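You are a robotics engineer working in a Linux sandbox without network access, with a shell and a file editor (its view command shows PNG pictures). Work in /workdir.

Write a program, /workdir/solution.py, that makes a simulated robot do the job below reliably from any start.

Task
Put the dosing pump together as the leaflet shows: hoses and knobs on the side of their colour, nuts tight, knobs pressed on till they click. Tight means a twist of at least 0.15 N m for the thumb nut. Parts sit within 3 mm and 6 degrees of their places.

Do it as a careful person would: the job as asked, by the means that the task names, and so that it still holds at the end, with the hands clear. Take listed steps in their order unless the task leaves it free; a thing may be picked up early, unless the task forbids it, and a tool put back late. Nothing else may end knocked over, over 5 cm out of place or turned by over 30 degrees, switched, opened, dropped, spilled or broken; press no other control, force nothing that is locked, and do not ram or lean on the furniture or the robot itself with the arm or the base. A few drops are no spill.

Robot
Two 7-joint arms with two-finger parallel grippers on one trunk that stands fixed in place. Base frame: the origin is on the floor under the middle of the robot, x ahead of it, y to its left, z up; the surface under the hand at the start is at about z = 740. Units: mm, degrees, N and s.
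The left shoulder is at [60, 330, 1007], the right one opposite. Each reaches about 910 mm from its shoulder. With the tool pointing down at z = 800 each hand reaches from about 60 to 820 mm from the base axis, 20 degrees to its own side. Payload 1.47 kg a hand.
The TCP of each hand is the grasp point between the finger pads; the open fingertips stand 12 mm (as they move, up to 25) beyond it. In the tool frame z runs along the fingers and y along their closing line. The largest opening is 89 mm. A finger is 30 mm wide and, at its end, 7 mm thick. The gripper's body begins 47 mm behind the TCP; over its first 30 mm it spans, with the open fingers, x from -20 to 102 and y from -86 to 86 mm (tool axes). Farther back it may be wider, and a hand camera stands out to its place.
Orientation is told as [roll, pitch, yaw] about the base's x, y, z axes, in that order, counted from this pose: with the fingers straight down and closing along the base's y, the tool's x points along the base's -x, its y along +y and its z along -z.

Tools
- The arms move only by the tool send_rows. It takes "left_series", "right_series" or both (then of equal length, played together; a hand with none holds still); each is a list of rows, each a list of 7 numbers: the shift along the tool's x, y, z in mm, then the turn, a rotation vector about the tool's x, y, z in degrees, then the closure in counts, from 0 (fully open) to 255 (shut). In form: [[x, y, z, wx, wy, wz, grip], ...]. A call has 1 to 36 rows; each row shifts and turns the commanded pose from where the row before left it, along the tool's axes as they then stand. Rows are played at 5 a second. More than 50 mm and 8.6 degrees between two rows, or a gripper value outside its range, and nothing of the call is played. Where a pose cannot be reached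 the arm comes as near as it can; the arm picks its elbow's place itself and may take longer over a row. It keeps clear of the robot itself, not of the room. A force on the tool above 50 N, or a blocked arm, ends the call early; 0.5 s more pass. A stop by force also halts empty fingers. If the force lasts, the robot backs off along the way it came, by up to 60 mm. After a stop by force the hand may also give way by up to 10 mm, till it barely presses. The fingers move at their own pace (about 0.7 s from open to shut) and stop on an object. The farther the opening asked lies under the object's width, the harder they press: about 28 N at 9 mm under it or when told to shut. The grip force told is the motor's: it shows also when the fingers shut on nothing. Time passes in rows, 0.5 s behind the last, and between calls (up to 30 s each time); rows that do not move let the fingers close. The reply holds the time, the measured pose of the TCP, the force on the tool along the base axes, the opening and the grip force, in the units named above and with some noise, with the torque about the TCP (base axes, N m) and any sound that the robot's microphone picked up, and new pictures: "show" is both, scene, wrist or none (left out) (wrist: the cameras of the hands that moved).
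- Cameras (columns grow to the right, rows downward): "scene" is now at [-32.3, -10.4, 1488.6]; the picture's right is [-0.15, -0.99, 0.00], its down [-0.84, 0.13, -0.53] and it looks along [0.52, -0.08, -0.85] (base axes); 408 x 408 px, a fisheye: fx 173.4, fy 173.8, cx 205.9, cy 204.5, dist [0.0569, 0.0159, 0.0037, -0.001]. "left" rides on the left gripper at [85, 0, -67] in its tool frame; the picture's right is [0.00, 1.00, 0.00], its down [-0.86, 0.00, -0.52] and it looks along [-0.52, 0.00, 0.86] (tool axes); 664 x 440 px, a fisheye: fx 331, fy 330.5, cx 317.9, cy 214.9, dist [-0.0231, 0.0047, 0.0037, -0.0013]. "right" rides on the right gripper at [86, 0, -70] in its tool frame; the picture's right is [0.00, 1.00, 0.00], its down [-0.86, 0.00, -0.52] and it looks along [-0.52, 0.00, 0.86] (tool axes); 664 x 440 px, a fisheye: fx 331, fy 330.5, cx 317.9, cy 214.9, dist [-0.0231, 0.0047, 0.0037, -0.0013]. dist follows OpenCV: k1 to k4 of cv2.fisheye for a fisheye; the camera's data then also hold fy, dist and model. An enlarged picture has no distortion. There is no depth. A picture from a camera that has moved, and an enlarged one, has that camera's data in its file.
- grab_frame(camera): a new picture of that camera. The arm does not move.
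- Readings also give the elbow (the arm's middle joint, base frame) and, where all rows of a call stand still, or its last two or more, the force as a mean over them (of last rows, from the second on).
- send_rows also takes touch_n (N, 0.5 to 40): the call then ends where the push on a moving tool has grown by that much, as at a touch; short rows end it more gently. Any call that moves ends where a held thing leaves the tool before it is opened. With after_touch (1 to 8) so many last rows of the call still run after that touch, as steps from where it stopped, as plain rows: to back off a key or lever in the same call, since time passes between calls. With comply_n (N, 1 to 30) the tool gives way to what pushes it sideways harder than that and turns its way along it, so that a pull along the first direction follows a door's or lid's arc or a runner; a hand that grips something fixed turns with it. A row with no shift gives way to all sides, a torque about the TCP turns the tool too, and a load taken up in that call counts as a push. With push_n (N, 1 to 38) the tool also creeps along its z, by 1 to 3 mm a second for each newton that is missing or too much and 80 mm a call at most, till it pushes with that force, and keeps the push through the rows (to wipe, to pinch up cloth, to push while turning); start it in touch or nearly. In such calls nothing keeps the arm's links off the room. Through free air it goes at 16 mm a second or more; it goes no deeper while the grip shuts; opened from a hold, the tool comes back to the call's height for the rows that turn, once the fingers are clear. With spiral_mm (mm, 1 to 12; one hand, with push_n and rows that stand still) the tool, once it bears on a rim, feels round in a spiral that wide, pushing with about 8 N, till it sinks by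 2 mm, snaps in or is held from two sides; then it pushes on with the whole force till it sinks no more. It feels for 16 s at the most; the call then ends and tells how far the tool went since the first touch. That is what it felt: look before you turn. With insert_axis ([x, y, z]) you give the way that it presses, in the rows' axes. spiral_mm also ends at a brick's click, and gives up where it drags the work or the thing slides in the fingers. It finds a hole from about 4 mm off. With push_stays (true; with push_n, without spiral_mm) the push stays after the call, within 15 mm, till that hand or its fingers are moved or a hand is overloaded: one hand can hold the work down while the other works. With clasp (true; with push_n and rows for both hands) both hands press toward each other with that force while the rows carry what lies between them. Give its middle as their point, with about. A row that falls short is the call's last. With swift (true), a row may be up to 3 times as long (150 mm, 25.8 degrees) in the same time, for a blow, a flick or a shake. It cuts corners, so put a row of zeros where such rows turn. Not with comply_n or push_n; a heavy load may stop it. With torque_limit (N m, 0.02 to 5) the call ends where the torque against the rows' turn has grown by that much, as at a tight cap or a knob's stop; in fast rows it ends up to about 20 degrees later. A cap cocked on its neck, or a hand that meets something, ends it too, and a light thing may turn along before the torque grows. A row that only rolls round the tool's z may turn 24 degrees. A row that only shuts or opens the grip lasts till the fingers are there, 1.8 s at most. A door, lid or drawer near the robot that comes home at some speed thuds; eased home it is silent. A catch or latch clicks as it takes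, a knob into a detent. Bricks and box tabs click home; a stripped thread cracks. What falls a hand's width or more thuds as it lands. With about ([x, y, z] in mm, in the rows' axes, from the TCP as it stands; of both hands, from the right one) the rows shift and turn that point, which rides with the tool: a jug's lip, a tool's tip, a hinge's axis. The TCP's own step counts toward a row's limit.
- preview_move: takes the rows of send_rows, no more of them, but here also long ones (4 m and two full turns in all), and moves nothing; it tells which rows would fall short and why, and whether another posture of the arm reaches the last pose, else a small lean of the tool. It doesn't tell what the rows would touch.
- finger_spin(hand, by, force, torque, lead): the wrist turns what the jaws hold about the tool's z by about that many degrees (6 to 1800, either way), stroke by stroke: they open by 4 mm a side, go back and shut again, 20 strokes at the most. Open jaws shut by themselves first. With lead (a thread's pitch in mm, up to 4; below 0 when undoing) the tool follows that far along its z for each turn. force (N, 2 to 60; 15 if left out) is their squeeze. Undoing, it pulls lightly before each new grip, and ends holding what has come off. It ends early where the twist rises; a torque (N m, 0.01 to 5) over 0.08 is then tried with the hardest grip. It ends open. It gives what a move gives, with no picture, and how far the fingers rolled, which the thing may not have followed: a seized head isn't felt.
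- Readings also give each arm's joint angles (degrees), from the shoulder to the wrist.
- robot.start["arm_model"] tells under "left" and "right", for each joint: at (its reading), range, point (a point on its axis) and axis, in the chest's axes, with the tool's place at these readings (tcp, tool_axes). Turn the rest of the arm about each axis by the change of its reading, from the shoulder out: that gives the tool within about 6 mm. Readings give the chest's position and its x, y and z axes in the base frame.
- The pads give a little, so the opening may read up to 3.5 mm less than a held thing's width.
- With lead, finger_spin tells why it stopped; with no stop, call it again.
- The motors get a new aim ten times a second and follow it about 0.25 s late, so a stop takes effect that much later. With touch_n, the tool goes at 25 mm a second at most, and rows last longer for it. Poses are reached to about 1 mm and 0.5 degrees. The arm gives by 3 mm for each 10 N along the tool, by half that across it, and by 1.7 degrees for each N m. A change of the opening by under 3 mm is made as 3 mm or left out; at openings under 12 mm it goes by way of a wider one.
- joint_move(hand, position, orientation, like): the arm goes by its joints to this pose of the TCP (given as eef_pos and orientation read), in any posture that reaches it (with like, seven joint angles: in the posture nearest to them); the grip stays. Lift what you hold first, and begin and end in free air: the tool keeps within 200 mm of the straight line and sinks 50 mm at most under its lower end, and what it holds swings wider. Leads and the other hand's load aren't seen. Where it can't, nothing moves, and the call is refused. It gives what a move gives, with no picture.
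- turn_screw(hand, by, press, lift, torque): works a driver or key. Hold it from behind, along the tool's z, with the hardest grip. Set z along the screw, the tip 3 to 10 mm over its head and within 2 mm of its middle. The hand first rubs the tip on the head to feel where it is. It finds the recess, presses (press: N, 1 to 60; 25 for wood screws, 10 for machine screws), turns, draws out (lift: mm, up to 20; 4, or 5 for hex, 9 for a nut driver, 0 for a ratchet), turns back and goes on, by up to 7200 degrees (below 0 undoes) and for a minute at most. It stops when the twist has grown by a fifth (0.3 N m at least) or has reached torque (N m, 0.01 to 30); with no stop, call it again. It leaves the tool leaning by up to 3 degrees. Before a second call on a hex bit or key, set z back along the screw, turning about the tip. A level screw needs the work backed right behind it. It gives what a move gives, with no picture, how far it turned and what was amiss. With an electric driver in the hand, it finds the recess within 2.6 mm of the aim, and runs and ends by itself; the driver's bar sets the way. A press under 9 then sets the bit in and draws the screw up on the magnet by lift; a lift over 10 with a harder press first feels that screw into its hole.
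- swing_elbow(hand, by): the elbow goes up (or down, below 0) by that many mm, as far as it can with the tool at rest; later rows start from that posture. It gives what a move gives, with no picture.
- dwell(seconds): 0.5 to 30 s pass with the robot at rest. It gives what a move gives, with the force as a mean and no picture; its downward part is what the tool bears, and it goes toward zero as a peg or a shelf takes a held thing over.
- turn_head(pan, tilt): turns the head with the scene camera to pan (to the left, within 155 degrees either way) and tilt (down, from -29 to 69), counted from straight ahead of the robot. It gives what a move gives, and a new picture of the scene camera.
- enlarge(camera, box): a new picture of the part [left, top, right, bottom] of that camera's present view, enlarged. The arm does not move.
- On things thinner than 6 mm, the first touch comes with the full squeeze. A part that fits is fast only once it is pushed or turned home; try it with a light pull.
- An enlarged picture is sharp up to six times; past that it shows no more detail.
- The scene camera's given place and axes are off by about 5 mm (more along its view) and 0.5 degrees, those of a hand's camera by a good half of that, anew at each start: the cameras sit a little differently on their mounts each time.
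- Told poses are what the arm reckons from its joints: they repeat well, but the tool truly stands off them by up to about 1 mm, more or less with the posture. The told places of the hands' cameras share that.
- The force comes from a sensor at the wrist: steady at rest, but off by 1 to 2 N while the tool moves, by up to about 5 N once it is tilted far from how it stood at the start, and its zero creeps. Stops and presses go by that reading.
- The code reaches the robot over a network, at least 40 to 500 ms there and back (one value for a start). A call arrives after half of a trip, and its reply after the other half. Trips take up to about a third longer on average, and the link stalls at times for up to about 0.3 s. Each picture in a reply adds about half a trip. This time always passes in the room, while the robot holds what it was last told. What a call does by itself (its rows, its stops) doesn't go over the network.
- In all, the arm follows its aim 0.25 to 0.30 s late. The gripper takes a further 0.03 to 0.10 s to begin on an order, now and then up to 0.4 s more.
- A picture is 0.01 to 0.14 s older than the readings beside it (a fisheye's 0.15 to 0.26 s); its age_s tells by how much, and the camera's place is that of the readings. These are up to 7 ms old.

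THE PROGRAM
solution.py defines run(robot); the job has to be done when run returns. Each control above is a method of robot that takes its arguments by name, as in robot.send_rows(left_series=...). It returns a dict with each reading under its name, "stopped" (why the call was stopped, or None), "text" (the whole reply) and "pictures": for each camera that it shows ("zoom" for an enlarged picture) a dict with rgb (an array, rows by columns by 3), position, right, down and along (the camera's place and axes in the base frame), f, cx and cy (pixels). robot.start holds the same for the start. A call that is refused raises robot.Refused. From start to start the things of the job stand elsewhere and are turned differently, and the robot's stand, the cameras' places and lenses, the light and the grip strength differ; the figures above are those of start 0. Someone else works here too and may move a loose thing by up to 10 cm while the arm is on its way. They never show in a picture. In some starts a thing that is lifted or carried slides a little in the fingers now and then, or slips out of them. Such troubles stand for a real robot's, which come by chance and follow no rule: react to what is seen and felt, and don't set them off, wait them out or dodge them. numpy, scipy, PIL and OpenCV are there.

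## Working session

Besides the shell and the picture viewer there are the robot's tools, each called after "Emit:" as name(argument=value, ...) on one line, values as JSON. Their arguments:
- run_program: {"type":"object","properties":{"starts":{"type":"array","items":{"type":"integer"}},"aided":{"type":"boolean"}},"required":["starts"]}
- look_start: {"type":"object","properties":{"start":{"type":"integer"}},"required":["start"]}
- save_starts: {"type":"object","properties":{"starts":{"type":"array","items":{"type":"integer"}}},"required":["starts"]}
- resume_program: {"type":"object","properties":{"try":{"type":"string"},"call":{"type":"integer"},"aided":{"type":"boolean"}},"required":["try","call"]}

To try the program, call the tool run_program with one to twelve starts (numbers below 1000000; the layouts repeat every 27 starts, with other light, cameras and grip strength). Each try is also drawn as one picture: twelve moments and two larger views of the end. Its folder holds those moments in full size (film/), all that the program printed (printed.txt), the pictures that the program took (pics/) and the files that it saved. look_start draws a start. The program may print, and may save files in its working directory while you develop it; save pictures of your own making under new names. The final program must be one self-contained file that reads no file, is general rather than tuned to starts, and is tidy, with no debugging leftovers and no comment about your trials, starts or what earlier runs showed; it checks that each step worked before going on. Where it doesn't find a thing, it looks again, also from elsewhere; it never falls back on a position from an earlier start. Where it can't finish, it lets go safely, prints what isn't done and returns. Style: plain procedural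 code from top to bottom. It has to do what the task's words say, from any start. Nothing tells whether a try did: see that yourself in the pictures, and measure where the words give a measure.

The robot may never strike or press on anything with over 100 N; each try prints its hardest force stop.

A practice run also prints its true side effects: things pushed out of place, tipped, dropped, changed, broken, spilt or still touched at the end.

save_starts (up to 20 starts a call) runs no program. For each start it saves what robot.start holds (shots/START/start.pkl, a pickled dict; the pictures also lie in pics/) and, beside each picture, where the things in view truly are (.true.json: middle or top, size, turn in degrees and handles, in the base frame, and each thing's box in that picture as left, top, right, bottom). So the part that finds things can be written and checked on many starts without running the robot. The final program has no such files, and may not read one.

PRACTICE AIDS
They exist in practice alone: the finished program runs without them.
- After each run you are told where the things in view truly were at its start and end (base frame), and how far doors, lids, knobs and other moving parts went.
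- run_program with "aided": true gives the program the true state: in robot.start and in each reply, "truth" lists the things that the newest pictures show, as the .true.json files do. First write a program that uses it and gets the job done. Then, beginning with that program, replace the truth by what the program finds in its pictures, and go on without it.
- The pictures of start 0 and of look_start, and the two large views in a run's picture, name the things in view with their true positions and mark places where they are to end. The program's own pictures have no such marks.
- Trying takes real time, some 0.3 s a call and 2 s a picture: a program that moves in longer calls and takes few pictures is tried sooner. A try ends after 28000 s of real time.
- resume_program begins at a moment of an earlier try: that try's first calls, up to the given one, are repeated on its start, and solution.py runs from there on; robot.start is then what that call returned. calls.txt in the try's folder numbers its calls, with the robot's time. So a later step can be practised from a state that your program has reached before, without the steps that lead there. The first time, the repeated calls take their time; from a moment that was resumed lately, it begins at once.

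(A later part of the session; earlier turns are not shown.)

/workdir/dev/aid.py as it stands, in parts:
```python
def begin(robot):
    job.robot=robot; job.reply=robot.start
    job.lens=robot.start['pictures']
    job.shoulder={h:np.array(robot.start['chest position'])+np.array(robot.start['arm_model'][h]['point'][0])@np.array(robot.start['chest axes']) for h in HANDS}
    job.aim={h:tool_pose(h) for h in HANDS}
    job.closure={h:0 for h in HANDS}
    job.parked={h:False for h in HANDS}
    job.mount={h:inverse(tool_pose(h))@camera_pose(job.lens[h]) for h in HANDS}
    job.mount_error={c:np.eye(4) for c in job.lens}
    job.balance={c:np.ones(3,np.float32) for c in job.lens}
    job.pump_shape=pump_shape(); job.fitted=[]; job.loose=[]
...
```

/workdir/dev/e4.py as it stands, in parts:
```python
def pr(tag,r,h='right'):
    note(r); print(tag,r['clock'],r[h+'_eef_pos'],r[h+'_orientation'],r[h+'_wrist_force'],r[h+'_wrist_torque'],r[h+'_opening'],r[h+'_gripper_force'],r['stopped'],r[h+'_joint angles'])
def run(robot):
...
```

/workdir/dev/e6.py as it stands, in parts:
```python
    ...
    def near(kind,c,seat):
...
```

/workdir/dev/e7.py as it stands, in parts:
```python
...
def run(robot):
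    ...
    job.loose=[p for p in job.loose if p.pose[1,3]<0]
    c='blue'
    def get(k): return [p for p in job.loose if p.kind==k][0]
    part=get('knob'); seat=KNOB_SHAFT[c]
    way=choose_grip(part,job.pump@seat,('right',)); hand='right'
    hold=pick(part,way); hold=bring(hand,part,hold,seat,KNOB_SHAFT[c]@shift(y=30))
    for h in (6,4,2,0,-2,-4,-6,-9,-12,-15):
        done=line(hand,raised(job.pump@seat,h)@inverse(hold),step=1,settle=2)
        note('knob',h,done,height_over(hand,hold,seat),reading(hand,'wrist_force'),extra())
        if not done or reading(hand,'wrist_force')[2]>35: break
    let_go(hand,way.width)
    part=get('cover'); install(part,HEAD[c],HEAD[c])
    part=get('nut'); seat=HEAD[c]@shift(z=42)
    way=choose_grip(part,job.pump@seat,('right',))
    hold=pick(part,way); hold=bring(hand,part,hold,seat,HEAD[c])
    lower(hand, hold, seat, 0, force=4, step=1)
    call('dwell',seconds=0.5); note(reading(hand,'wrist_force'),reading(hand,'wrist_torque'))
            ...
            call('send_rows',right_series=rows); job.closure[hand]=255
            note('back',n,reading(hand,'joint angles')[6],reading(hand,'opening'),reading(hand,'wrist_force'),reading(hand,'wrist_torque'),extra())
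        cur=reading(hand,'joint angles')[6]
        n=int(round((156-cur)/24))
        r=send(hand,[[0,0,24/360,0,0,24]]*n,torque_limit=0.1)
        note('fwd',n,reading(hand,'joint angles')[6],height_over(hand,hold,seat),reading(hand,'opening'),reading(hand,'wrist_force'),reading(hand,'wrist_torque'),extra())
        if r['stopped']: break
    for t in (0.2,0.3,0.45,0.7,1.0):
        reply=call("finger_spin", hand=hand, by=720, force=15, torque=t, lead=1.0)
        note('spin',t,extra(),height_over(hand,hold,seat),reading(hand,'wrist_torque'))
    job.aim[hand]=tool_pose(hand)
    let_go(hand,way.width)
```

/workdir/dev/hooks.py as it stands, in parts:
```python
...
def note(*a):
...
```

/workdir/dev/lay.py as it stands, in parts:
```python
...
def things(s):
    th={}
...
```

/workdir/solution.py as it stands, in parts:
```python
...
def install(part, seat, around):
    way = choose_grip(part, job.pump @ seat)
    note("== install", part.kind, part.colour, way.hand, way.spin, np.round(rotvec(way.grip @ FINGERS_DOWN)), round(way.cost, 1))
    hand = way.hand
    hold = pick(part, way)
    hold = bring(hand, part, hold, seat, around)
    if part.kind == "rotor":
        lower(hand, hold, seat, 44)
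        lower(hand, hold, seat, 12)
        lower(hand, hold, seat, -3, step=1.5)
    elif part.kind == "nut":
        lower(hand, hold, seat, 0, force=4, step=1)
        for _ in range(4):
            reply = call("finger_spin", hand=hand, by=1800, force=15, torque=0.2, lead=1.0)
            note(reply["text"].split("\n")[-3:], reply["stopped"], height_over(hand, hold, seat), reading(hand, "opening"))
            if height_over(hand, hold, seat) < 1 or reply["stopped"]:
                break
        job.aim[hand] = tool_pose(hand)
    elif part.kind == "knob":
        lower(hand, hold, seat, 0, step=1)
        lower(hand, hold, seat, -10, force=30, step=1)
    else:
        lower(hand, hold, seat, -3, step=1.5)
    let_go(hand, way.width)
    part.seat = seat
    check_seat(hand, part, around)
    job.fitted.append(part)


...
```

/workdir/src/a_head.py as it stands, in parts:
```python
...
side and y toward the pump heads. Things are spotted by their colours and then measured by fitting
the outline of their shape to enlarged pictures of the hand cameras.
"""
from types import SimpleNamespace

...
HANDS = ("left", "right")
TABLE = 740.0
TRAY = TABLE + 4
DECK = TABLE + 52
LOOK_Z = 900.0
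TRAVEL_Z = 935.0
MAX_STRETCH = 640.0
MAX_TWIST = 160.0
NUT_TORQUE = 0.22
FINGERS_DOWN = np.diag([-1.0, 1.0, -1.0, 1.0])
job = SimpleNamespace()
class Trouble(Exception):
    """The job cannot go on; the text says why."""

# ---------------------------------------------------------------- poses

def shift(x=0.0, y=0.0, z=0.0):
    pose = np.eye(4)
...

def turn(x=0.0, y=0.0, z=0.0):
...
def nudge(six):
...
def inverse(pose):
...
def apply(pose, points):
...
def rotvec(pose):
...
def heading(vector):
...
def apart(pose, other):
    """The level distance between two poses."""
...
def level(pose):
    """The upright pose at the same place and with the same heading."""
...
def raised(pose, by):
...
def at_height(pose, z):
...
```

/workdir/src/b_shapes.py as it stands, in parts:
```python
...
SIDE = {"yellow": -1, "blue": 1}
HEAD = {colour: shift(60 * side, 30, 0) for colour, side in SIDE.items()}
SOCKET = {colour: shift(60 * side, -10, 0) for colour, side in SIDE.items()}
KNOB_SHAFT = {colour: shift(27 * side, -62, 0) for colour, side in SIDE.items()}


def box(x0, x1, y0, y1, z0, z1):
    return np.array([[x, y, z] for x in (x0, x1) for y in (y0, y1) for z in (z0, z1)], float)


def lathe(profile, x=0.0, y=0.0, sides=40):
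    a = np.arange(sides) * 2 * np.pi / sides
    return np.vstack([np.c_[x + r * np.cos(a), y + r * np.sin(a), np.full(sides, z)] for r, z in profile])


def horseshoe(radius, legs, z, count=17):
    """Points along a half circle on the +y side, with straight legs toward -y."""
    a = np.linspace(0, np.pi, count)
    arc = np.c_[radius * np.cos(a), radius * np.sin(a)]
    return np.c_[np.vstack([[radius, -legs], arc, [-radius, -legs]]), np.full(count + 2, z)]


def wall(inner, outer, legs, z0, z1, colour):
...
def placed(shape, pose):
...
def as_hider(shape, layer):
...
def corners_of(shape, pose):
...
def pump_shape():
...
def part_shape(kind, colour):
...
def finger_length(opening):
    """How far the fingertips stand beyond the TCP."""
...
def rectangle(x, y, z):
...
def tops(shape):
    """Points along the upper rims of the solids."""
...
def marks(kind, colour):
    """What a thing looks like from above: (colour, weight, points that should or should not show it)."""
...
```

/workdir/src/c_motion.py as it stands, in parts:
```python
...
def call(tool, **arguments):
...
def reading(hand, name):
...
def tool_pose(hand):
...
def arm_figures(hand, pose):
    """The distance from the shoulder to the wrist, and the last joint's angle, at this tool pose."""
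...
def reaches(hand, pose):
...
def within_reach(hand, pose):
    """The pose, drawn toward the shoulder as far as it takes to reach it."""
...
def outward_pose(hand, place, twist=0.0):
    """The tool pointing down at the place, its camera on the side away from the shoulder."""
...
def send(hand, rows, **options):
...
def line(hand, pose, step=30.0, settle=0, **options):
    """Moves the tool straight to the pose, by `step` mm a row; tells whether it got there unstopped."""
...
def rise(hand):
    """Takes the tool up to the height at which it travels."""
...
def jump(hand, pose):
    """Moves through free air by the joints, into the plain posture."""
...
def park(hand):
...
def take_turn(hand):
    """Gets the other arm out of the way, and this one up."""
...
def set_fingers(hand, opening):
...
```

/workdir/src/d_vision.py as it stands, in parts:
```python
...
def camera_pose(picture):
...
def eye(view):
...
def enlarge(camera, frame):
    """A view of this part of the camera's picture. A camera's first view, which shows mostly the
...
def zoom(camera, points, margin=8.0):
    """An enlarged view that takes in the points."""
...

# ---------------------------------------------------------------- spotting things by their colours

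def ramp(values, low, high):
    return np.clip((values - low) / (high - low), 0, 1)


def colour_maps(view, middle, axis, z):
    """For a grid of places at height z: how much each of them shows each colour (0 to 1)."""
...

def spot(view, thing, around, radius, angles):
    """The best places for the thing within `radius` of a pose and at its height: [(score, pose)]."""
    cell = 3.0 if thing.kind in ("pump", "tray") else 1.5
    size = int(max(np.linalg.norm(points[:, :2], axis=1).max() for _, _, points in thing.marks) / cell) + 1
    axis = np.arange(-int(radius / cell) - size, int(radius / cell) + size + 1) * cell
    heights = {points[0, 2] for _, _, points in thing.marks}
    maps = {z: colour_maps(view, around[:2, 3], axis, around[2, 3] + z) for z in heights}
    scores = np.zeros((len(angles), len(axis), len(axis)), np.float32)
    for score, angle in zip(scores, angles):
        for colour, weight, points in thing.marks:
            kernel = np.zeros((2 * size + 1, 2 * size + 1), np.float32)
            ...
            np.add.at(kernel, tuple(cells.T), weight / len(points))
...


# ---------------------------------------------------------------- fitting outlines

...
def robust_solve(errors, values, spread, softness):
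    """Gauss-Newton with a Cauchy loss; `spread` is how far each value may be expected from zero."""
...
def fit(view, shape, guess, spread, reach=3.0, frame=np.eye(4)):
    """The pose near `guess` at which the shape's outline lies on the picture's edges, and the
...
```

View /workdir/v.png

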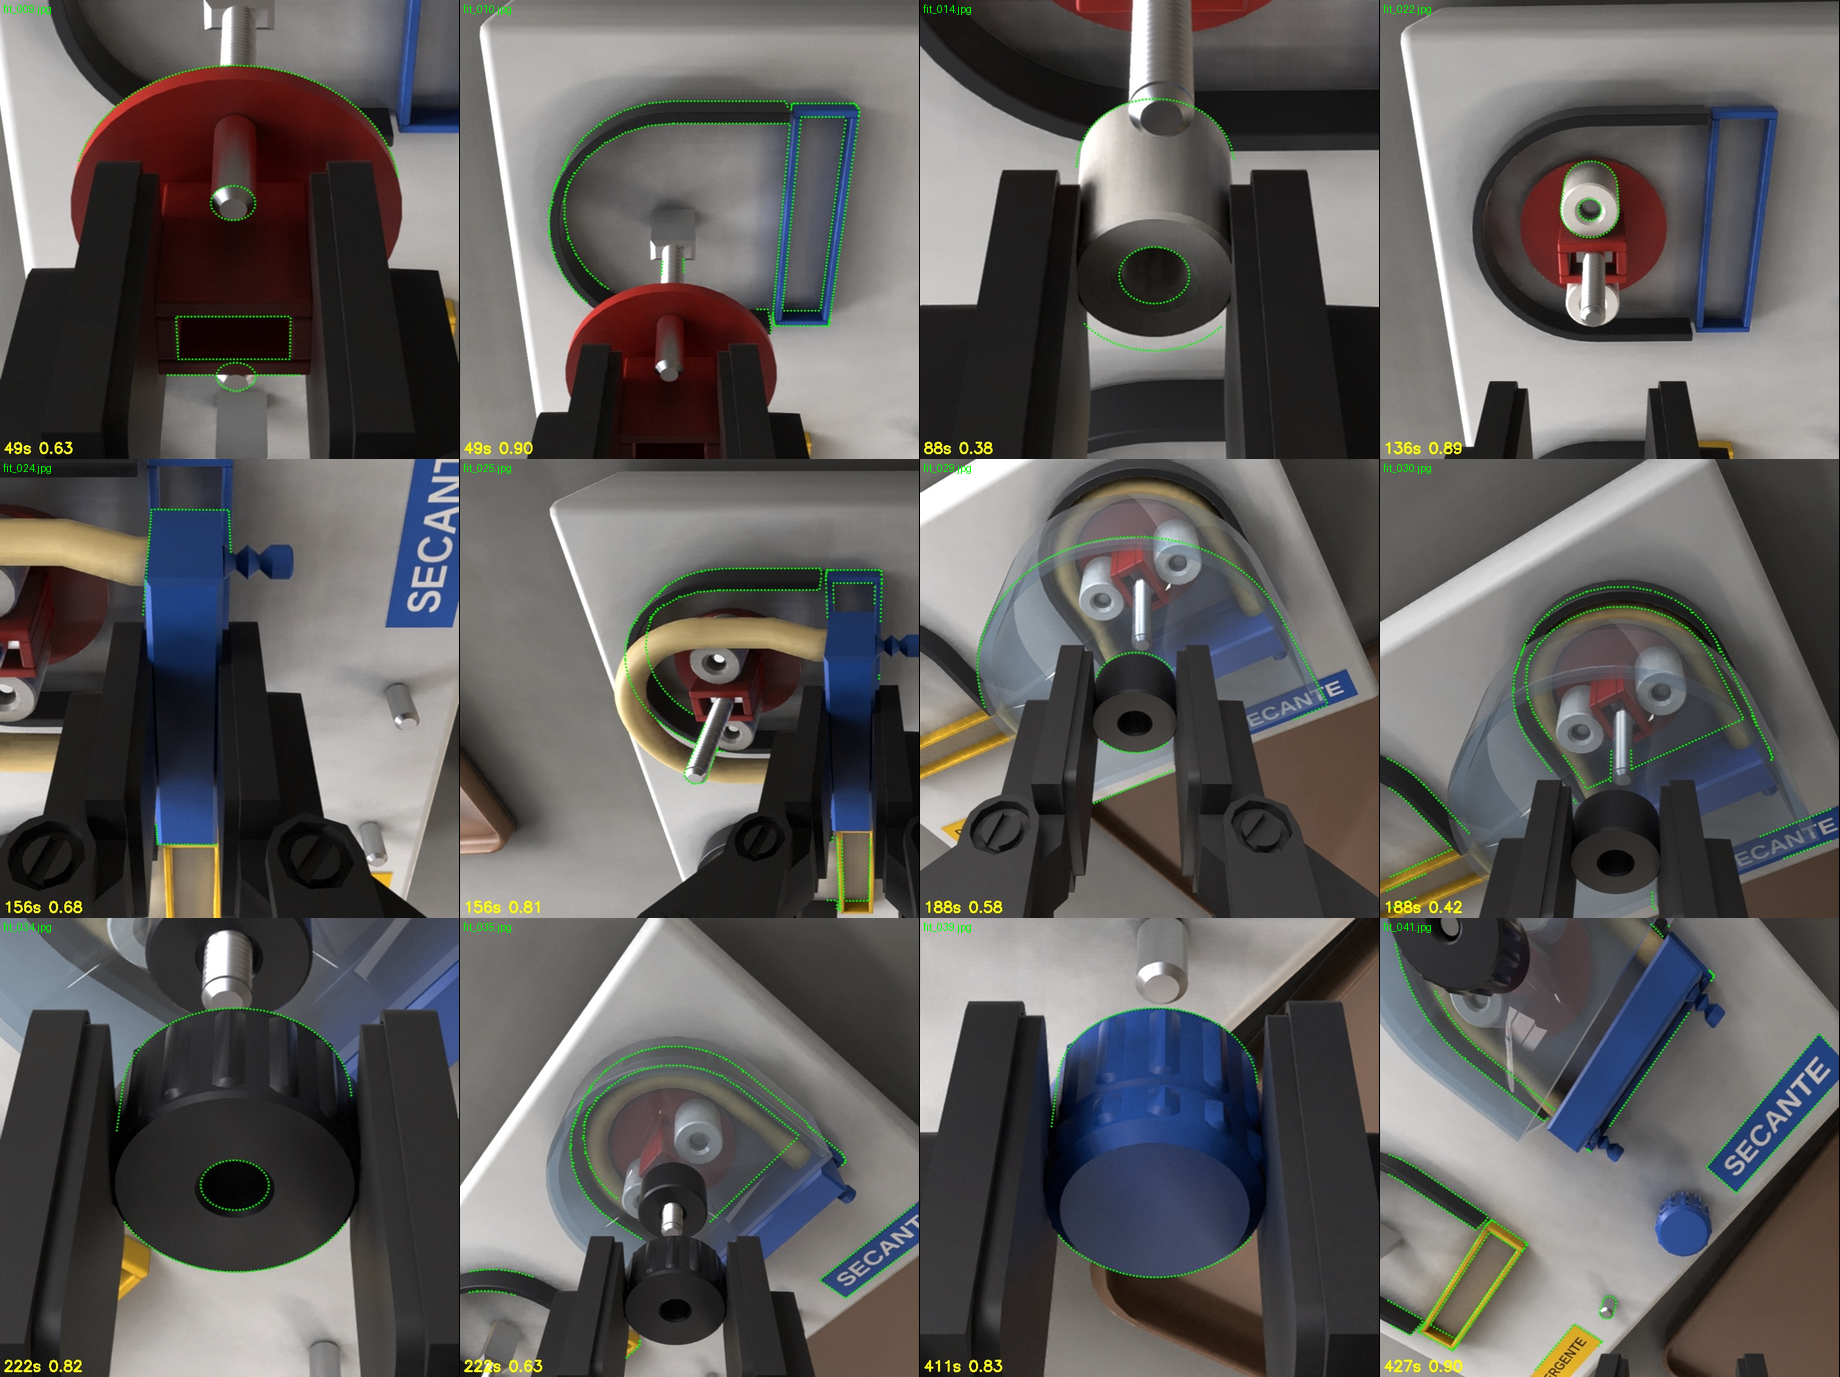

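```bash
cd /workdir; python3 - <<'E'
import re
p='src/d_vision.py'; s=open(p).read()
old=s[s.index('def spot('):s.index('# ---------------------------------------------------------------- fitting outlines')]
new='''def spot(view, kind, colour, around, radius):
    """The best places for a thing within `radius` of a pose and at its height: [(score, pose)]."""
    cell = 3.0 if kind in ("pump", "tray") else 1.5
    looks, angles = marks(kind, colour), SPOT_ANGLES.get(kind, [0])
    size = int(max(np.linalg.norm(points[:, :2], axis=1).max() for _, _, points in looks) / cell) + 1
    axis = np.arange(-int(radius / cell) - size, int(radius / cell) + size + 1) * cell
    maps = {z: colour_maps(view, around[:2, 3], axis, around[2, 3] + z) for z in {look[2][0, 2] for look in looks}}
    scores = np.zeros((len(angles), len(axis), len(axis)), np.float32)
    for score, angle in zip(scores, angles):
        for hue, weight, points in looks:
            kernel = np.zeros((2 * size + 1, 2 * size + 1), np.float32)
            cells = np.round(apply(turn(z=angle), points)[:, :2] / cell).astype(int) + size
            np.add.at(kernel, tuple(cells.T), weight / len(points))
            score += cv2.filter2D(maps[points[0, 2]][hue].astype(np.float32), -1, kernel)
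    best, found = scores.max(0), []
    best[np.hypot(axis[:, None], axis) > radius] = 0
    while best.max() > 0.35 and len(found) < 8:
        i, j = np.unravel_index(best.argmax(), best.shape)
        pose = shift(*around[:3, 3]) @ shift(axis[i], axis[j]) @ turn(z=angles[scores[:, i, j].argmax()])
        found.append((float(best[i, j]), pose))
        best[np.hypot(axis[:, None] - axis[i], axis - axis[j]) < 0.8 * size * cell] = 0
    return found


'''
s=s.replace(old,new)
s=s.replace('''def ramp(values''','''SPOT_ANGLES = {"pump": range(0, 360, 5), "tray": range(0, 180, 3), "rotor": range(0, 180, 10),
               "hose": range(0, 360, 6), "cover": range(0, 360, 10)}


def ramp(values''')
s=s.replace('''# ---------------------------------------------------------------- spotting''','''def overview(hand, place, twist=0.0):
    """A wide view from high above the place."""
    take_turn(hand)
    tool = outward_pose(hand, place[:3, 3], twist) @ turn(y=21)
    jump(hand, shift(*(at_height(place, TABLE + 380) - tool @ job.mount[hand])[:3, 3]) @ tool)
    set_fingers(hand, 0 if job.held else 88)
    height, width = job.lens[hand]["rgb"].shape[:2]
    return enlarge(hand, [(width - height) / 2, 0, (width + height) / 2, height])


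# ---------------------------------------------------------------- spotting''')
open(p,'w').write(s)
p='src/a_head.py'; s=open(p).read()
s=s.replace('from types import','from itertools import islice, product\nfrom types import')
s=s.replace('''

# ---------------------------------------------------------------- poses''','''

class Lost(Trouble):
    """A part is not where it should be."""


# ---------------------------------------------------------------- poses''')
open(p,'w').write(s)
E
cat > src/e_find.py <<'E'
# ---------------------------------------------------------------- finding and measuring

def nearer_hand(place):
    return min(HANDS, key=lambda hand: np.linalg.norm(job.shoulder[hand] - place[:3, 3]))


def covers(shape, pose, place, margin=0.0):
    """Whether the shape, seen from above, takes in the place."""
    rim = cv2.convexHull(corners_of(shape, pose)[:, :2].astype(np.float32))
    return cv2.pointPolygonTest(rim, place[:2, 3].tolist(), True) > -margin


def floor_at(place):
    if covers(PUMP_BODY, job.pump, place):
        return DECK
    return TRAY if any(covers(TRAY_BODY, tray, place) for tray in job.trays) else TABLE


def find_pump():
    """Looks for the pump with the head."""
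    for pan, y in ((0, 0), (25, 250), (-25, -250)):
        job.lens["scene"] = call("turn_head", pan=pan, tilt=45)["pictures"]["scene"]
        view = zoom("scene", box(400, 900, y - 190, y + 190, TABLE, DECK))
        for score, pose in spot(view, "pump", None, shift(620, y, DECK), 330)[:1]:
            if score > 0.7:
                job.pump = pose
                return
    raise Trouble("the pump was not found")


def spot_pump(hand, radius):
    """Looks for the pump from above, near where it was."""
    for twist in (0, 50, -50):
        view = overview(hand, job.pump, twist)
        for score, pose in spot(view, "pump", None, at_height(job.pump, DECK), radius)[:1]:
            pose, share = fit(view, pump_with_parts(), pose, [6, 6, 2, 0.3, 0.3, 3], 6)
            note("spot pump", score, share, pose[:3, 3].round(1))
            if score > 0.45 and share > 0.4:
                job.pump = at_height(level(pose), DECK)
                return
    raise Trouble("the pump was lost from sight")


def calibrate(hand):
    """Finds how the hand's camera really sits, from views of the pump with the hand turned."""
    middle = within_reach(hand, outward_pose(hand, [*job.pump[:2, 3], LOOK_Z]))[:3, 3]
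    inward = (job.shoulder[hand] - middle) * [1, 1, 0]
    tools, pumps = [], []
    for back, twist in ((0, -120), (0, 0), (0, 120), (60, 40), (40, -60), (40, 80)):
        jump(hand, outward_pose(hand, middle + back * inward / np.linalg.norm(inward), twist))
        call("dwell", seconds=0.5)
        view = zoom(hand, corners_of(PUMP, job.pump))
        pump, _ = fit(view, PUMP, job.pump, [5, 5, 5, 0.3, 0.3, 2], 8)
        pump, share = fit(view, PUMP, pump, [5, 5, 5, 1, 1, 2], 1)
        if share > 0.5:
            tools.append(view.tool)
            pumps.append(pump)
        if len(tools) == 4:
            break
    if len(tools) < 3:
        raise Trouble(f"the {hand} camera does not show the pump clearly")

    def errors(values):
        offs = [inverse(job.pump @ nudge(values[6:])) @ tool @ nudge(values[:6]) @ inverse(tool) @ pump
                for tool, pump in zip(tools, pumps)]
        return np.concatenate([np.r_[off[:3, 3] / 0.15, rotvec(off) / 0.1] for off in offs])

    values = np.zeros(12)
    for softness in (100, 3):
        values = robust_solve(errors, values, np.array([3, 3, 3, 0.3, 0.3, 0.3, 20, 20, 0.3, 0.1, 0.1, 5]), softness)
    job.mount_error[hand] = inverse(job.mount[hand]) @ nudge(values[:6]) @ job.mount[hand] @ job.mount_error[hand]
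    job.pump = level(job.pump @ nudge(values[6:] * [1, 1, 0, 0, 0, 1]))
    note("calib", hand, np.round(values, 2), np.abs(errors(values)).max())


def find_tray(hand):
    """Finds the tray on the hand's side of the pump; gives a view of it."""
    expected = shift(job.pump[0, 3] + 25, job.pump[1, 3] + (290 if hand == "left" else -290), TRAY)
    for x, twist in ((0, 0), (-80, 40), (80, -40)):
        view = overview(hand, shift(x) @ expected, twist)
        for score, pose in spot(view, "tray", None, expected, 170)[:1]:
            if score > 0.6:
                job.trays.append(pose)
                return view
    raise Trouble(f"the {hand} tray was not found")


def recognise(parts, views, anywhere):
    """Gives the parts that have no place the likeliest one in the views, [(view, its middle)]."""
    for part in parts:
        known = [(other.shape, other.pose) for other in job.loose if other.pose is not None]
        known += [(other.shape, job.pump @ other.seat) for other in job.fitted]
        sides = [tray[1, 3] for tray in job.trays]
        found = []
        for (view, middle), z in product(views, (TRAY, DECK) if anywhere else (TRAY,)):
            for score, pose in spot(view, part.kind, part.colour, at_height(middle, z), 170):
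                floor = floor_at(pose)
                if abs(floor - z) <= (TRAY - TABLE) * anywhere and min(sides) - 130 < pose[1, 3] < max(sides) + 130:
                    doubt = sum(0.3 for kind, place in job.doubted if kind == part.kind and apart(place, pose) < 8)
                    if score > 0.65 and not any(covers(shape, place, pose, 2) for shape, place in known):
                        found.append((score - doubt, at_height(pose, floor)))
        if found:
            part.pose = max(found, key=lambda entry: entry[0])[1]
            note("found", part.kind, part.colour, part.pose[:3, 3].round(), round(heading(part.pose[:3, 0])), [round(f[0], 2) for f in found])


def search(near=None):
    """Looks for the parts whose place is not known: near a place first, then all round the work."""
    places = [*job.trays, job.pump, *(shift(-200) @ place for place in (job.pump, *job.trays))]
    if near is not None:
        places = [near] + sorted(places, key=lambda place: apart(place, near))
    for twist, place in product((0, 60), places):
        missing = [part for part in job.loose if part.pose is None]
        if not missing:
            return
        recognise(missing, [(overview(nearer_hand(place), place, twist), place)], anywhere=True)
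    if any(part.pose is None for part in job.loose):
        raise Trouble("not found: " + ", ".join(part.kind for part in job.loose if part.pose is None))


def survey():
    """Finds the pump, the trays and the parts, and calibrates the hands' cameras."""
    for hand in HANDS:
        park(hand)
    find_pump()
    views = []
    for hand in HANDS:
        spot_pump(hand, 60)
        calibrate(hand)
        views.append((find_tray(hand), job.trays[-1]))
    for kind, colours in STOCK:
        job.loose += [SimpleNamespace(kind=kind, colour=colour, shape=part_shape(kind, colour), pose=None, seat=None)
                      for colour in colours]
    recognise(job.loose, views, anywhere=False)
    search()


def pump_with_parts():
    """The pump's shape, with what its parts hide of it."""
    hiders = [placed(as_hider(part.shape, 3 if part.kind == "nut" else 2), part.seat) for part in job.fitted]
    return sum(hiders, PUMP)


def sight_pump(hand, seat, hiders=()):
    """Measures the pump, most exactly at the seat; tells whether it stands about where it did."""
    view = zoom(hand, corners_of(PUMP, job.pump))
    view.hiders += hiders
    pivot = seat @ shift(z=20)
    pump, share = fit(view, pump_with_parts(), at_height(job.pump, DECK), [2, 2, 0.7, 0.15, 0.15, 1], 3, pivot)
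    note("pump", np.round((inverse(job.pump @ seat) @ pump @ seat)[:3, 3], 2), np.round(rotvec(inverse(job.pump) @ pump), 2), share)
    if share > 0.5:
        job.pump = level(pump @ pivot) @ inverse(pivot)
    return share > 0.5


def sight_loose(hand, part, reach):
    """Measures a loose part; tells whether it stands within about `reach` of where it did."""
    view = zoom(hand, corners_of(part.shape, part.pose), 8 + reach)
    spin = 0 if part.kind in ROUND else 4
    pose, share = fit(view, part.shape, part.pose, [reach, reach, 0, 0, 0, spin], reach)
    note("loose", part.kind, reach, np.round((inverse(part.pose) @ pose)[:3, 3], 2), np.round(rotvec(inverse(part.pose) @ pose)[2], 1), share)
    if share > 0.3:
        part.pose = pose
    return share > 0.3


def sight_held():
    """Measures how the held part has slid in the fingers."""
    held = job.held
    view = zoom(held.hand, corners_of(held.part.shape, tool_pose(held.hand) @ held.pose))
    view.hiders += placed([solid for colour in SIDE for solid in placed(STUD, HEAD[colour])], job.pump)
    pads = inverse(held.pose) @ shift(z=18)
    spread = [0.7, 0.3, 3, 0, 2, 2 if held.part.kind == "cover" else 0]
    fits = [fit(view, held.part.shape, view.tool @ shift(z=slide) @ held.pose, spread, 1.5, pads) for slide in (0, 3, 6, -3)]
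    note("held", held.part.kind, *[(np.round((inverse(view.tool) @ p @ pads)[:3, 3] - [0, 0, 18], 1).tolist(), np.round(rotvec(inverse(view.tool @ held.pose @ pads) @ p @ pads), 1).tolist()[1:], round(s, 2)) for p, s in fits])
    pose, share = max(fits, key=lambda entry: entry[1])
    if share > 0.4 and share > fits[0][1] + 0.1:
        held.pose = inverse(view.tool) @ pose


def sight_seated(hand, part, seat, height):
    """Where a part that should stand `height` over its seat stands, in the seat's frame; None if it is not there."""
    if not sight_pump(hand, seat, placed(as_hider(part.shape, 9), raised(job.pump @ seat, height))):
        return None
    goal = job.pump @ seat
    view = zoom(hand, corners_of(part.shape, raised(goal, height)), 12)
    if part.kind in ("rotor", "roller", "hose"):
        view.hiders += placed([solid for colour in SIDE for solid in placed(STUD, HEAD[colour])], job.pump)
    spread = [0.4, 0.4, 1.5, 0.3, 0.3, 0 if part.kind in ROUND else 3]
    fits = [fit(view, part.shape, raised(goal, height + up), spread, 1.5) for up in (0, 4, 8)]
    note("seated", part.kind, height, *[(np.round((inverse(goal) @ p)[:3, 3], 1).tolist(), np.round(rotvec(inverse(goal) @ p), 1).tolist(), round(s, 2)) for p, s in fits])
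    pose, share = max(fits, key=lambda entry: entry[1])
    if share < fits[0][1] + 0.1:
        pose, share = fits[0]
    return inverse(goal) @ pose if share > 0.25 else None


E
cat > src/f_plan.py <<'E'
# ---------------------------------------------------------------- choosing a grip

def grips(kind):
    """The ways to hold a part: (cost, the tool's pose in the part's frame, the width between the pads)."""
    spec = KINDS[kind]
    for aside, tilt, angle in product(spec.asides, spec.tilts, spec.headings):
        by_ends = kind == "hose" and angle % 180 == 90
        width, tip = (65, 12) if by_ends else (spec.width, spec.tip)
        cost = tilt / 4 + 3 * by_ends + 3 * (aside != spec.asides[0]) + 2 * (kind == "roller" and angle == 180)
        lean = turn(y=tilt) @ shift(z=finger_length(width)) @ FINGERS_DOWN
        # A roller is held off centre on the side away from the rotor's hub, whichever way the hand faces.
        stand = shift(aside) @ turn(z=angle) if kind == "roller" else turn(z=angle) @ shift(aside)
        yield cost, raised(stand @ lean, tip + 14 * np.sin(np.radians(tilt))), width


def obstacles(but=None):
    """Points on the pump, the trays and the loose parts."""
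    points = [apply(job.pump, PUMP_TOPS)] + [apply(tray, rectangle(128, 118, 9)) for tray in job.trays]
    if but is not None and floor_at(but.pose) == DECK:
        points = [apply(job.pump @ part.seat, part.tops) for part in job.fitted if not covers(part.shape, job.pump @ part.seat, but.pose)]
    points += [apply(part.pose, part.tops) for part in job.loose if part is not but]
    return np.vstack(points + [np.zeros((1, 3))])


def clearance(tool, opening, points):
    """The least gap between the points and the space that the hand sweeps on its way in."""
    x, y, z = apply(inverse(tool), points).T
    tip = finger_length(opening)
    gaps = [np.maximum.reduce([x0 - x, x - x1, np.abs(y) - half, z - depth]) for x0, x1, half, depth in (
        (-15, 15, opening / 2 + 9, tip), (-15, 15, opening / 2 + 26, tip - 24), (-20, 20, opening / 2 + 45, tip - 45),
        (-40, 105, 60, -47))]
    return float(np.min(gaps))


def strain(hand, tool):
    """How awkward a pose is for the arm."""
    stretch, twist = arm_figures(hand, tool)
    return (twist / 100) ** 2 + max(stretch - 600, 0) / 15


def ways(part, goal):
    """The ways to take the part and to hold it at the goal."""
    spec, points = KINDS[part.kind], obstacles(part)
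    points = points[np.linalg.norm(points[:, :2] - part.pose[:2, 3], axis=1) < 160]
    for hand, (cost, grip, width) in product(HANDS, grips(part.kind)):
        over = raised(goal, spec.entry + HOVER) @ grip
        if not reaches(hand, over):
            continue
        for spin in spec.spins:
            tool = part.pose @ turn(z=spin) @ grip
            if not reaches(hand, raised(tool, SECOND_LOOK)):
                continue
            for slack in (14, 6):
                gap = clearance(tool, width + slack, points) if len(points) else 9
                if gap > 0.5:
                    total = cost + strain(hand, over) + strain(hand, tool) + max(5 - gap, 0) + (14 - slack) / 2
                    yield SimpleNamespace(cost=total, hand=hand, grip=grip, spin=spin, width=width, opening=width + slack)


def best_way(part, goal, among=None):
    return min(islice(ways(part, goal), among), key=lambda way: way.cost, default=None)


def empty_seats(kind):
    """The seats that still want a part of this kind: [(the side's colour, pose in the pump's frame)]."""
    if kind == "roller":
        seats = [(colour, job.rotors[colour] @ turn(z=angle) @ shift(-14, 0, 3)) for colour in SIDE for angle in (0, 180)]
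    else:
        base = {"hose": SOCKET, "knob": KNOB_SHAFT}.get(kind, HEAD)
        seats = [(colour, raised(base[colour], 42 if kind == "nut" else 0)) for colour in SIDE]
    taken = [part.seat for part in job.fitted if part.kind == kind]
    return [(colour, seat) for colour, seat in seats if all(apart(seat, other) > 5 for other in taken)]


def moves(kind, pump, among=None):
    """Which loose part of this kind goes to which seat, and how: the way is None where no hand can do it."""
    parts, seats = [part for part in job.loose if part.kind == kind], empty_seats(kind)
    table = np.empty((len(parts), len(seats)), object)
    for (i, part), (j, (colour, seat)) in product(enumerate(parts), enumerate(seats)):
        suits = part.colour in (None, colour)
        way = best_way(part, pump @ seat, among) if suits else None
        cost = way.cost if way else 1e3 if suits else 1e6
        table[i, j] = SimpleNamespace(part=part, side=colour, seat=seat, way=way, cost=cost)
    return table[linear_sum_assignment([[move.cost for move in row] for row in table])].tolist()


def best_draw():
    """The shortest shift of the pump that brings its seats within reach, clear of the trays."""
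    rims = np.vstack([apply(tray, rectangle(130, 120, 0)) for tray in job.trays])
    best = (np.inf, np.eye(4))
    for length, angle in [(0, 0), *product(range(15, 121, 15), (180, 160, 200, 140, 220))]:
        draw = turn(z=angle) @ shift(length) @ turn(z=-angle)
        if length >= best[0]:
            break
        path = [apply(inverse(shift(*draw[:3, 3] * share) @ job.pump), rims) for share in (0.5, 1.0, 1 + 6 / max(length, 1))]
        if length == 0 or np.abs(np.vstack(path)[:, :2] / [121, 86]).max(1).min() > 1:
            stuck = sum(move.way is None for kind in KINDS for move in moves(kind, draw @ job.pump, 1))
            best = min(best, (length + DETOUR * stuck, draw), key=lambda entry: entry[0])
    return best[1]


E
cat > src/g_steps.py <<'E'
# ---------------------------------------------------------------- handling

def approach(hand, tool):
    """Takes the tool through free air to above the pose."""
    take_turn(hand)
    jump(hand, at_height(tool, TRAVEL_Z))


def draw_pump(draw):
    """Slides the pump over the table, holding it by the frame of a hose socket."""
    options = [(hand, SOCKET[colour] @ turn(z=angle) @ shift(z=2 + finger_length(17)) @ FINGERS_DOWN)
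               for hand, colour, angle in product(HANDS, SIDE, (0, 180))]
    options = [(hand, grip) for hand, grip in options if reaches(hand, raised(job.pump @ grip, SECOND_LOOK))]
    if not options:
        raise Trouble("the pump is out of reach")
    hand, grip = min(options, key=lambda option: strain(option[0], job.pump @ option[1]))
    approach(hand, job.pump @ grip)
    set_fingers(hand, 27)
    if sight_pump(hand, level(grip @ FINGERS_DOWN)):
        line(hand, within_reach(hand, at_height(job.pump @ grip, LOOK_Z)))
        line(hand, raised(job.pump @ grip, SECOND_LOOK), step=15, settle=2)
        if sight_pump(hand, level(grip @ FINGERS_DOWN)) and line(hand, job.pump @ grip, step=3, touch_n=6):
            set_fingers(hand, 0)
            if abs(reading(hand, "opening") - 17) < 3:
                start = tool_pose(hand)
                line(hand, shift(*draw[:3, 3] * (1 + 6 / apart(draw, np.eye(4)))) @ job.aim[hand], step=4, touch_n=25)
                job.pump = shift(*(tool_pose(hand) - start)[:2, 3]) @ job.pump
                line(hand, tool_pose(hand))
            let_go(hand, 27)
    spot_pump(hand, 120)
    note("drawn", draw[:3, 3].round(), job.pump[:3, 3].round(), round(heading(job.pump[:3, 0])))


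def lose(part, near):
    """Gives up the belief in where a part is."""
    note("LOST", part.kind, near[:3, 3].round())
    job.held, part.pose = None, None
    raise Lost(near)


def check_hold():
    held = job.held
    if reading(held.hand, "opening") < held.width - 4:
        lose(held.part, tool_pose(held.hand))


def pick(part, way):
    """Takes the part, looking at it from high above and again just before the grip."""
    hand = way.hand
    part.pose = part.pose @ turn(z=way.spin)
    approach(hand, part.pose @ way.grip)
    set_fingers(hand, way.opening)
    if not sight_loose(hand, part, 5):
        job.doubted.append((part.kind, part.pose))
        lose(part, part.pose)
    line(hand, within_reach(hand, at_height(part.pose @ way.grip, LOOK_Z)))
    line(hand, within_reach(hand, raised(part.pose @ way.grip, SECOND_LOOK)), step=20, settle=3)
    if not sight_loose(hand, part, 1.5):
        lose(part, part.pose)
    line(hand, part.pose @ way.grip, step=3, touch_n=5, settle=1)
    pose = inverse(tool_pose(hand)) @ part.pose
    miss = (pose @ way.grip)[:3, 3]
    if np.linalg.norm(miss) > 3:
        note("blocked", miss.round(1))
        lose(part, part.pose)
    set_fingers(hand, 0)
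    note("grip", reading(hand, "opening"), reading(hand, "gripper_force"), reading(hand, "wrist_force"), miss.round(1))
    if abs(reading(hand, "opening") - way.width) > 2.5:
        set_fingers(hand, way.opening)
        lose(part, part.pose)
    job.held = SimpleNamespace(hand=hand, part=part, width=way.width, pose=shift(miss[0], 0, miss[2]) @ inverse(way.grip))
    line(hand, within_reach(hand, raised(job.aim[hand], SECOND_LOOK + (25 if floor_at(part.pose) == DECK else 0))), step=12)
    check_hold()


def carry(goal, height):
    """Carries the held part to that height over the goal."""
    hand = job.held.hand
    tool = raised(goal, height) @ inverse(job.held.pose)
    rise(hand)
    check_hold()
    jump(hand, at_height(tool, TRAVEL_Z))
    check_hold()
    line(hand, within_reach(hand, tool), step=15, settle=1)


def offset(goal):
    """Where the held part is, in the goal's frame."""
    return (inverse(goal) @ tool_pose(job.held.hand) @ job.held.pose)[:3, 3]


def let_go(hand, opening):
    set_fingers(hand, opening)
    job.held = None
    line(hand, within_reach(hand, raised(job.aim[hand], 25)), step=10)


def put_down(place):
    """Sets the held part down on a tray or on the table."""
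    held = job.held
    carry(place, 35)
    check_hold()
    line(held.hand, raised(place, -6) @ inverse(held.pose), step=2, touch_n=4)
    note("put down", offset(place).round(1))
    let_go(held.hand, held.width + 6)
    held.part.pose = place


def set_aside(move):
    """Makes a move possible that no hand can do: sets its part down in front of the pump, turned as
    needed, or else the part next to it."""
    points = obstacles()
    places = [shift(x, y, TABLE) for x, y in product((420, 360, 300), (0, 130, -130))]
    places = [place for place in places if np.linalg.norm(points[:, :2] - place[:2, 3], axis=1).min() > 85]
    others = sorted((part for part in job.loose if part is not move.part), key=lambda part: apart(part.pose, move.part.pose))
    for part in [move.part] + [other for other in others[:2] if apart(other.pose, move.part.pose) < 110]:
        options = []
        for place in (place @ turn(z=angle) for place, angle in product(places[:2], range(0, 360, 60))):
            way = best_way(part, place, 60)
            onward = best_way(SimpleNamespace(kind=part.kind, pose=place), job.pump @ move.seat, 60) if part is move.part else way
            if way and onward:
                options.append((way.cost + onward.cost, way, place))
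        if options:
            _, way, place = min(options, key=lambda option: option[0])
            note("== aside", part.kind, way.hand, place[:3, 3].round())
            pick(part, way)
            put_down(place)
            return
    raise Trouble(f"no hand can bring a {move.part.kind} to its seat")


def insert(seat):
    """Lowers the held part onto its seat, feeling for the way in; tells whether it went in or slipped out there."""
    held = job.held
    hand, spec = held.hand, KINDS[held.part.kind]
    for attempt in range(3):
        if reading(hand, "opening") < held.width - 4:
            return True
        sight_held()
        if not sight_pump(hand, seat, placed(as_hider(held.part.shape, 9), tool_pose(hand) @ held.pose)):
            spot_pump(hand, 120)
            carry(job.pump @ seat, spec.entry + HOVER)
            continue
        goal = job.pump @ seat
        line(hand, raised(goal, spec.entry + 4) @ inverse(held.pose), step=5, settle=1)
        goal = goal @ shift(*-offset(goal)[:2])
        note("lined", offset(job.pump @ seat).round(2))
        line(hand, raised(goal, spec.rest - 6) @ inverse(held.pose), step=2, touch_n=5)
        note("down", offset(job.pump @ seat).round(2), reading(hand, "wrist_force"))
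        for _ in range(2):
            if offset(goal)[2] > spec.rest + 2 and reading(hand, "opening") > held.width - 4:
                send(hand, [[0] * 6] * 5, push_n=9, spiral_mm=3, insert_axis=(-held.pose[:3, 2]).tolist())
                job.aim[hand] = tool_pose(hand)
                note("spiral", offset(job.pump @ seat).round(2), reading(hand, "wrist_force"))
        if offset(goal)[2] < spec.rest + 3.5 or reading(hand, "opening") < held.width - 4:
            line(hand, tool_pose(hand))
            return True
        line(hand, raised(job.aim[hand], spec.entry + HOVER - offset(goal)[2]), step=6, settle=1)
    return False


def look_at_seat(hand, part, seat, height):
    line(hand, within_reach(hand, at_height(job.aim[hand], LOOK_Z)), step=15)
    set_fingers(hand, 70)
    return sight_seated(hand, part, seat, height)


def tighten(hand, seat, height):
    """Screws down the nut that stands `height` over its seat; tells whether it is tight."""
    set_fingers(hand, 36)
    tool = shift(*(raised(job.pump @ seat, height + finger_length(24)) - job.aim[hand])[:3, 3]) @ job.aim[hand]
    if not line(hand, tool, step=4, touch_n=6):
        return False
    for _ in range(6):
        reply = call("finger_spin", hand=hand, by=1800, force=15, torque=NUT_TORQUE, lead=1.0)
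        job.aim[hand] = tool_pose(hand)
        note("spun", (tool_pose(hand) - tool)[:3, 3].round(1), reading(hand, "wrist_force"))
        if reply["stopped"]:
            break
    let_go(hand, 38)
    return "rose to the torque" in (reply["stopped"] or "")


def press_home(hand, seat, lean):
    """Presses on the knob with the shut fingers; tells whether it clicked."""
    set_fingers(hand, 0)
    tips = job.aim[hand] @ shift(-9 if lean > 5 else 0, 0, finger_length(0))
    tool = shift(*(raised(job.pump @ seat, 18) - tips)[:3, 3]) @ job.aim[hand]
    line(hand, raised(tool, 12), step=10)
    for force in (26, 36):
        job.heard.clear()
        line(hand, raised(tool, -30), step=2, touch_n=force)
        note("pressed", (tool_pose(hand) - tool)[:3, 3].round(1), reading(hand, "wrist_force"))
        line(hand, raised(tool, 12), step=8)
        if any("snap" in sound or "click" in sound for sound in job.heard):
            return True
    return False


def install(move):
    """Takes a part to its seat and makes it fast there."""
    part, seat, hand, spec = move.part, move.seat, move.way.hand, KINDS[move.part.kind]
    note("== install", part.kind, move.side, hand, part.pose[:3, 3].round(), move.way.spin, np.round(rotvec(move.way.grip @ FINGERS_DOWN)), move.way.opening, move.cost)
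    pick(part, move.way)
    carry(job.pump @ seat, spec.entry + HOVER)
    if not insert(seat):
        put_down(part.pose)
        return
    let_go(hand, move.way.width + 8)
    pose = look_at_seat(hand, part, seat, spec.rest)
    if pose is None:
        lose(part, job.pump @ seat)
    part.pose = level(job.pump @ seat @ pose)
    if pose[2, 3] > spec.rest + 3:
        return
    if part.kind == "nut":
        if not tighten(hand, seat, spec.rest):
            raise Trouble("a nut did not get tight")
        look_at_seat(hand, part, seat, 0)
    if part.kind == "knob" and not press_home(hand, seat, np.degrees(np.arccos(-job.aim[hand][2, 2]))):
        raise Trouble("a knob did not click")
    if part.kind == "rotor":
        job.rotors[move.side] = at_height(level(seat @ pose), 0)
    part.seat = seat
    job.loose.remove(part)
    job.fitted.append(part)


def install_all(kind):
    """Fits the parts of one kind, trying again where one was lost or would not go in."""
    for _ in range(len(empty_seats(kind)) + 10):
        if not empty_seats(kind):
            return
        move = min(moves(kind, job.pump), key=lambda move: move.cost + (10 if move.way and job.parked[move.way.hand] else 0))
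        try:
            if move.way:
                install(move)
            else:
                set_aside(move)
        except Lost as lost:
            search(lost.args[0])
    if empty_seats(kind):
        raise Trouble(f"a {kind} would not go to its seat")


# ---------------------------------------------------------------- the job

def begin(robot):
    start = robot.start
    job.robot, job.reply, job.lens = robot, start, dict(start["pictures"])
    chest = np.array(start["chest position"]), np.array(start["chest axes"])
    job.shoulder = {hand: chest[0] + np.array(start["arm_model"][hand]["point"][0]) @ chest[1] for hand in HANDS}
    job.aim = {hand: tool_pose(hand) for hand in HANDS}
    job.mount = {hand: inverse(tool_pose(hand)) @ camera_pose(job.lens[hand]) for hand in HANDS}
    job.mount_error = {camera: np.eye(4) for camera in job.lens}
    job.closure, job.parked, job.balance = dict.fromkeys(HANDS, 0), dict.fromkeys(HANDS, False), {}
    job.rotors, job.held = dict(HEAD), None
    job.trays, job.loose, job.fitted, job.doubted, job.heard = [], [], [], [], []


def run(robot):
    begin(robot)
    try:
        survey()
        for _ in range(3):
            draw = best_draw()
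            if draw[:3, 3].any():
                draw_pump(draw)
        for kind in KINDS:
            install_all(kind)
        print("The pump is put together.")
    except (Trouble, robot.Refused) as trouble:
        print(f"Stopped: {trouble}. Not fitted:", ", ".join(kind for kind in KINDS for _ in empty_seats(kind)))
    try:
        if job.held:
            put_down(job.held.part.pose)
    except Lost:
        print("A part slipped out of the fingers.")
    for hand in HANDS:
        park(hand)
E
python3 - <<'E'
p='src/b_shapes.py'; s=open(p).read()
s=s.replace('''KNOB_SHAFT = {colour: shift(27 * side, -62, 0) for colour, side in SIDE.items()}
''','''KNOB_SHAFT = {colour: shift(27 * side, -62, 0) for colour, side in SIDE.items()}

# The parts, in the leaflet's order. width: between the pads; tip: the fingertips' height on the part;
# entry: how far above its seat it comes near other things; rest: how far above its seat it rests
# before it is made fast; spins: turns that leave it the same; the others: how the hand may stand on it.
ALL_ROUND = range(0, 360, 20)
KINDS = {name: SimpleNamespace(**dict(zip(("width", "tip", "entry", "rest", "spins", "headings", "tilts", "asides"), row)))
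         for name, *row in (
             ("rotor", 18, 5, 52, 0, (0, 180), (0, 180), (0, 10, 20), (0, -6, 6)),
             ("roller", 15, 8.5, 40, 0, ALL_ROUND, (0, 180), (0,), (-8.5,)),
             ("hose", 12, 8, 20, 0, (0,), (0, 90, 180, 270), (0, 8, 16), (0,)),
             ("cover", 20, 31.5, 25, 0, (0,), ALL_ROUND, (0, 8, 16), (0,)),
             ("nut", 24, 2, 10, 5.7, ALL_ROUND, range(0, 360, 40), (0,), (0, -5, 5)),
             ("knob", 22, 3, 11, 0.5, ALL_ROUND, range(0, 360, 40), (0, 10, 20), (0, -5, 5)))}
ROUND = ("roller", "nut", "knob")
# Large parts come first, so that their details are not taken for small parts.
STOCK = (("cover", [None] * 2), ("hose", SIDE), ("rotor", [None] * 2), ("knob", SIDE), ("nut", [None] * 2),
         ("roller", [None] * 4))
''')
s+='''
PUMP = pump_shape()
PUMP_BODY = [(box(-115, 115, -80, 80, TABLE - DECK, 0), None, 0)]
PUMP_TOPS = np.vstack([tops(PUMP_BODY), tops(PUMP) * [1, 1, 0] + [0, 0, 30]])
TRAY_BODY = [(box(-130, 130, -120, 120, 0, 9), None, 0)]
STUD = [(lathe([(3, 18), (3, 52)], sides=12), None, 8)]


'''
open(p,'w').write(s)
p='src/a_head.py'; s=open(p).read()
s=s.replace('MAX_STRETCH =','HOVER = 15.0\nSECOND_LOOK = 30.0\nDETOUR = 100.0\nMAX_STRETCH =')
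open(p,'w').write(s)
p='src/e_find.py'; s=open(p).read()
s=s.replace('''        job.loose += [SimpleNamespace(kind=kind, colour=colour, shape=part_shape(kind, colour), pose=None, seat=None)
                      for colour in colours]
''','''        for colour in colours:
            shape = part_shape(kind, colour)
            job.loose.append(SimpleNamespace(kind=kind, colour=colour, shape=shape, tops=tops(shape), pose=None, seat=None))
''')
open(p,'w').write(s)
E
cat > dev/plan1.py <<'E'
import sys; sys.path.insert(0,'/workdir/dev')
import glob,pickle,time
from lay import things
for f in sorted(glob.glob('/workdir/src/[a-y]_*.py')): exec(compile(open(f).read(),f,'exec'))
np.set_printoptions(suppress=True,linewidth=200)
def setup(s):
    begin(SimpleNamespace(start=pickle.load(open(f'/workdir/shots/{s}/start.pkl','rb'))))
    for t in things(s):
        n=t['name']; T=shift(*t['centre'][:2],TRAY)@turn(z=t['yaw'])
        if n=='dosing pump': job.pump=shift(*t['centre'])@turn(z=t['yaw'])
        if 'brown' in n: job.trays.append(T); job.tr=t
        for k in KINDS:
            if k in n and ('pump' in n or 'thumb' in n or 'speed' in n):
                c=n.split()[0] if k in('hose','knob') else None
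                sh=part_shape(k,c)
                job.loose.append(SimpleNamespace(kind=k,colour=c,shape=sh,tops=tops(sh),pose=T@shift(y={'hose':-27,'cover':-5}.get(k,0)),seat=None))
if __name__=='__main__':
  for s in range(int(sys.argv[1]),27,2):
    setup(s); t0=time.time()
    if len(job.loose)!=14 or len(job.trays)!=2: print(s,'incomplete',len(job.loose),len(job.trays)); 
    d=best_draw(); t1=time.time()
    if d[:3,3].any(): job.pump=shift(*d[:3,3]*(1+4/apart(d,np.eye(4))))@job.pump
    o=f'{s:2d} z{job.pump[2,3]:.0f} {job.tr["size"][:2]} {job.tr["yaw"]:.0f} draw {d[:2,3].round()} {t1-t0:.0f}s '
    for k in KINDS:
        o+=k[:3]+':'+','.join((f'{m.way.hand[0]}{m.cost:.0f}'+(f't{np.degrees(np.arccos(-m.way.grip[2,2])):.0f}' if m.way.grip[2,2]>-.999 else '')+('E' if m.way.width>60 else '')) if m.way else 'XX' for m in moves(k,job.pump))+' '
    print(o,f'{time.time()-t1:.0f}s',flush=True)
E
export OMP_NUM_THREADS=1; (python3 dev/plan1.py 0 > /tmp/p0 2>&1 & python3 dev/plan1.py 1 > /tmp/p1 2>&1; wait); sort -n /tmp/p0 /tmp/p1
```

```text
           ~~~~~~~~~~~~~~~^^^^^^^^^^^^^^^^^^^^^^^^^^^^^^^^^^^^^^^
           ~~~~~~~~~~~~~~~^^^^^^^^^^^^^^^^^^^^^^^^^^^^^^^^^^^^^^^
    d=best_draw(); t1=time.time()
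    d=best_draw(); t1=time.time()
    return _nx.concatenate(arrs, 0, dtype=dtype, casting=casting)
    return _nx.concatenate(arrs, 0, dtype=dtype, casting=casting)
    rims = np.vstack([apply(tray, rectangle(130, 120, 0)) for tray in job.trays])
    rims = np.vstack([apply(tray, rectangle(130, 120, 0)) for tray in job.trays])
  File "/workdir/dev/plan1.py", line 21, in <module>
  File "/workdir/dev/plan1.py", line 21, in <module>
  File "/workdir/src/f_plan.py", line 89, in best_draw
  File "/workdir/src/f_plan.py", line 89, in best_draw
 0 z792 [260.0, 240.0] -90 draw [0. 0.] 0s rot:l1,r0 rol:l1,l2,r0,r2 hos:l1,r1 cov:l0,r0 nut:l0,r0 kno:l0,r0  1s
0 incomplete 14 1
Traceback (most recent call last):
Traceback (most recent call last):
ValueError: need at least one array to concatenate
ValueError: need at least one array to concatenate
1 incomplete 14 0
 2 z792 [260.0, 240.0] -85 draw [0. 0.] 0s rot:l0,r1 rol:l0,l2,r2,r1 hos:l1,r1 cov:l1,r0 nut:l0,r0 kno:l1,r0  1s
2 incomplete 14 1
 4 z792 [260.0, 240.0] -90 draw [0. 0.] 0s rot:r0,r1 rol:l0,l0,r0,r0 hos:l1,r1 cov:l1,r1 nut:l0,r0 kno:l0,r0  1s
4 incomplete 14 1
 6 z792 [260.0, 240.0] -89 draw [0. 0.] 0s rot:r1,r1 rol:r2,l0,r0,r0 hos:l1,r1 cov:l0,r0 nut:l0,r0 kno:l0,r0  1s
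6 incomplete 14 1
8 incomplete 14 0
```

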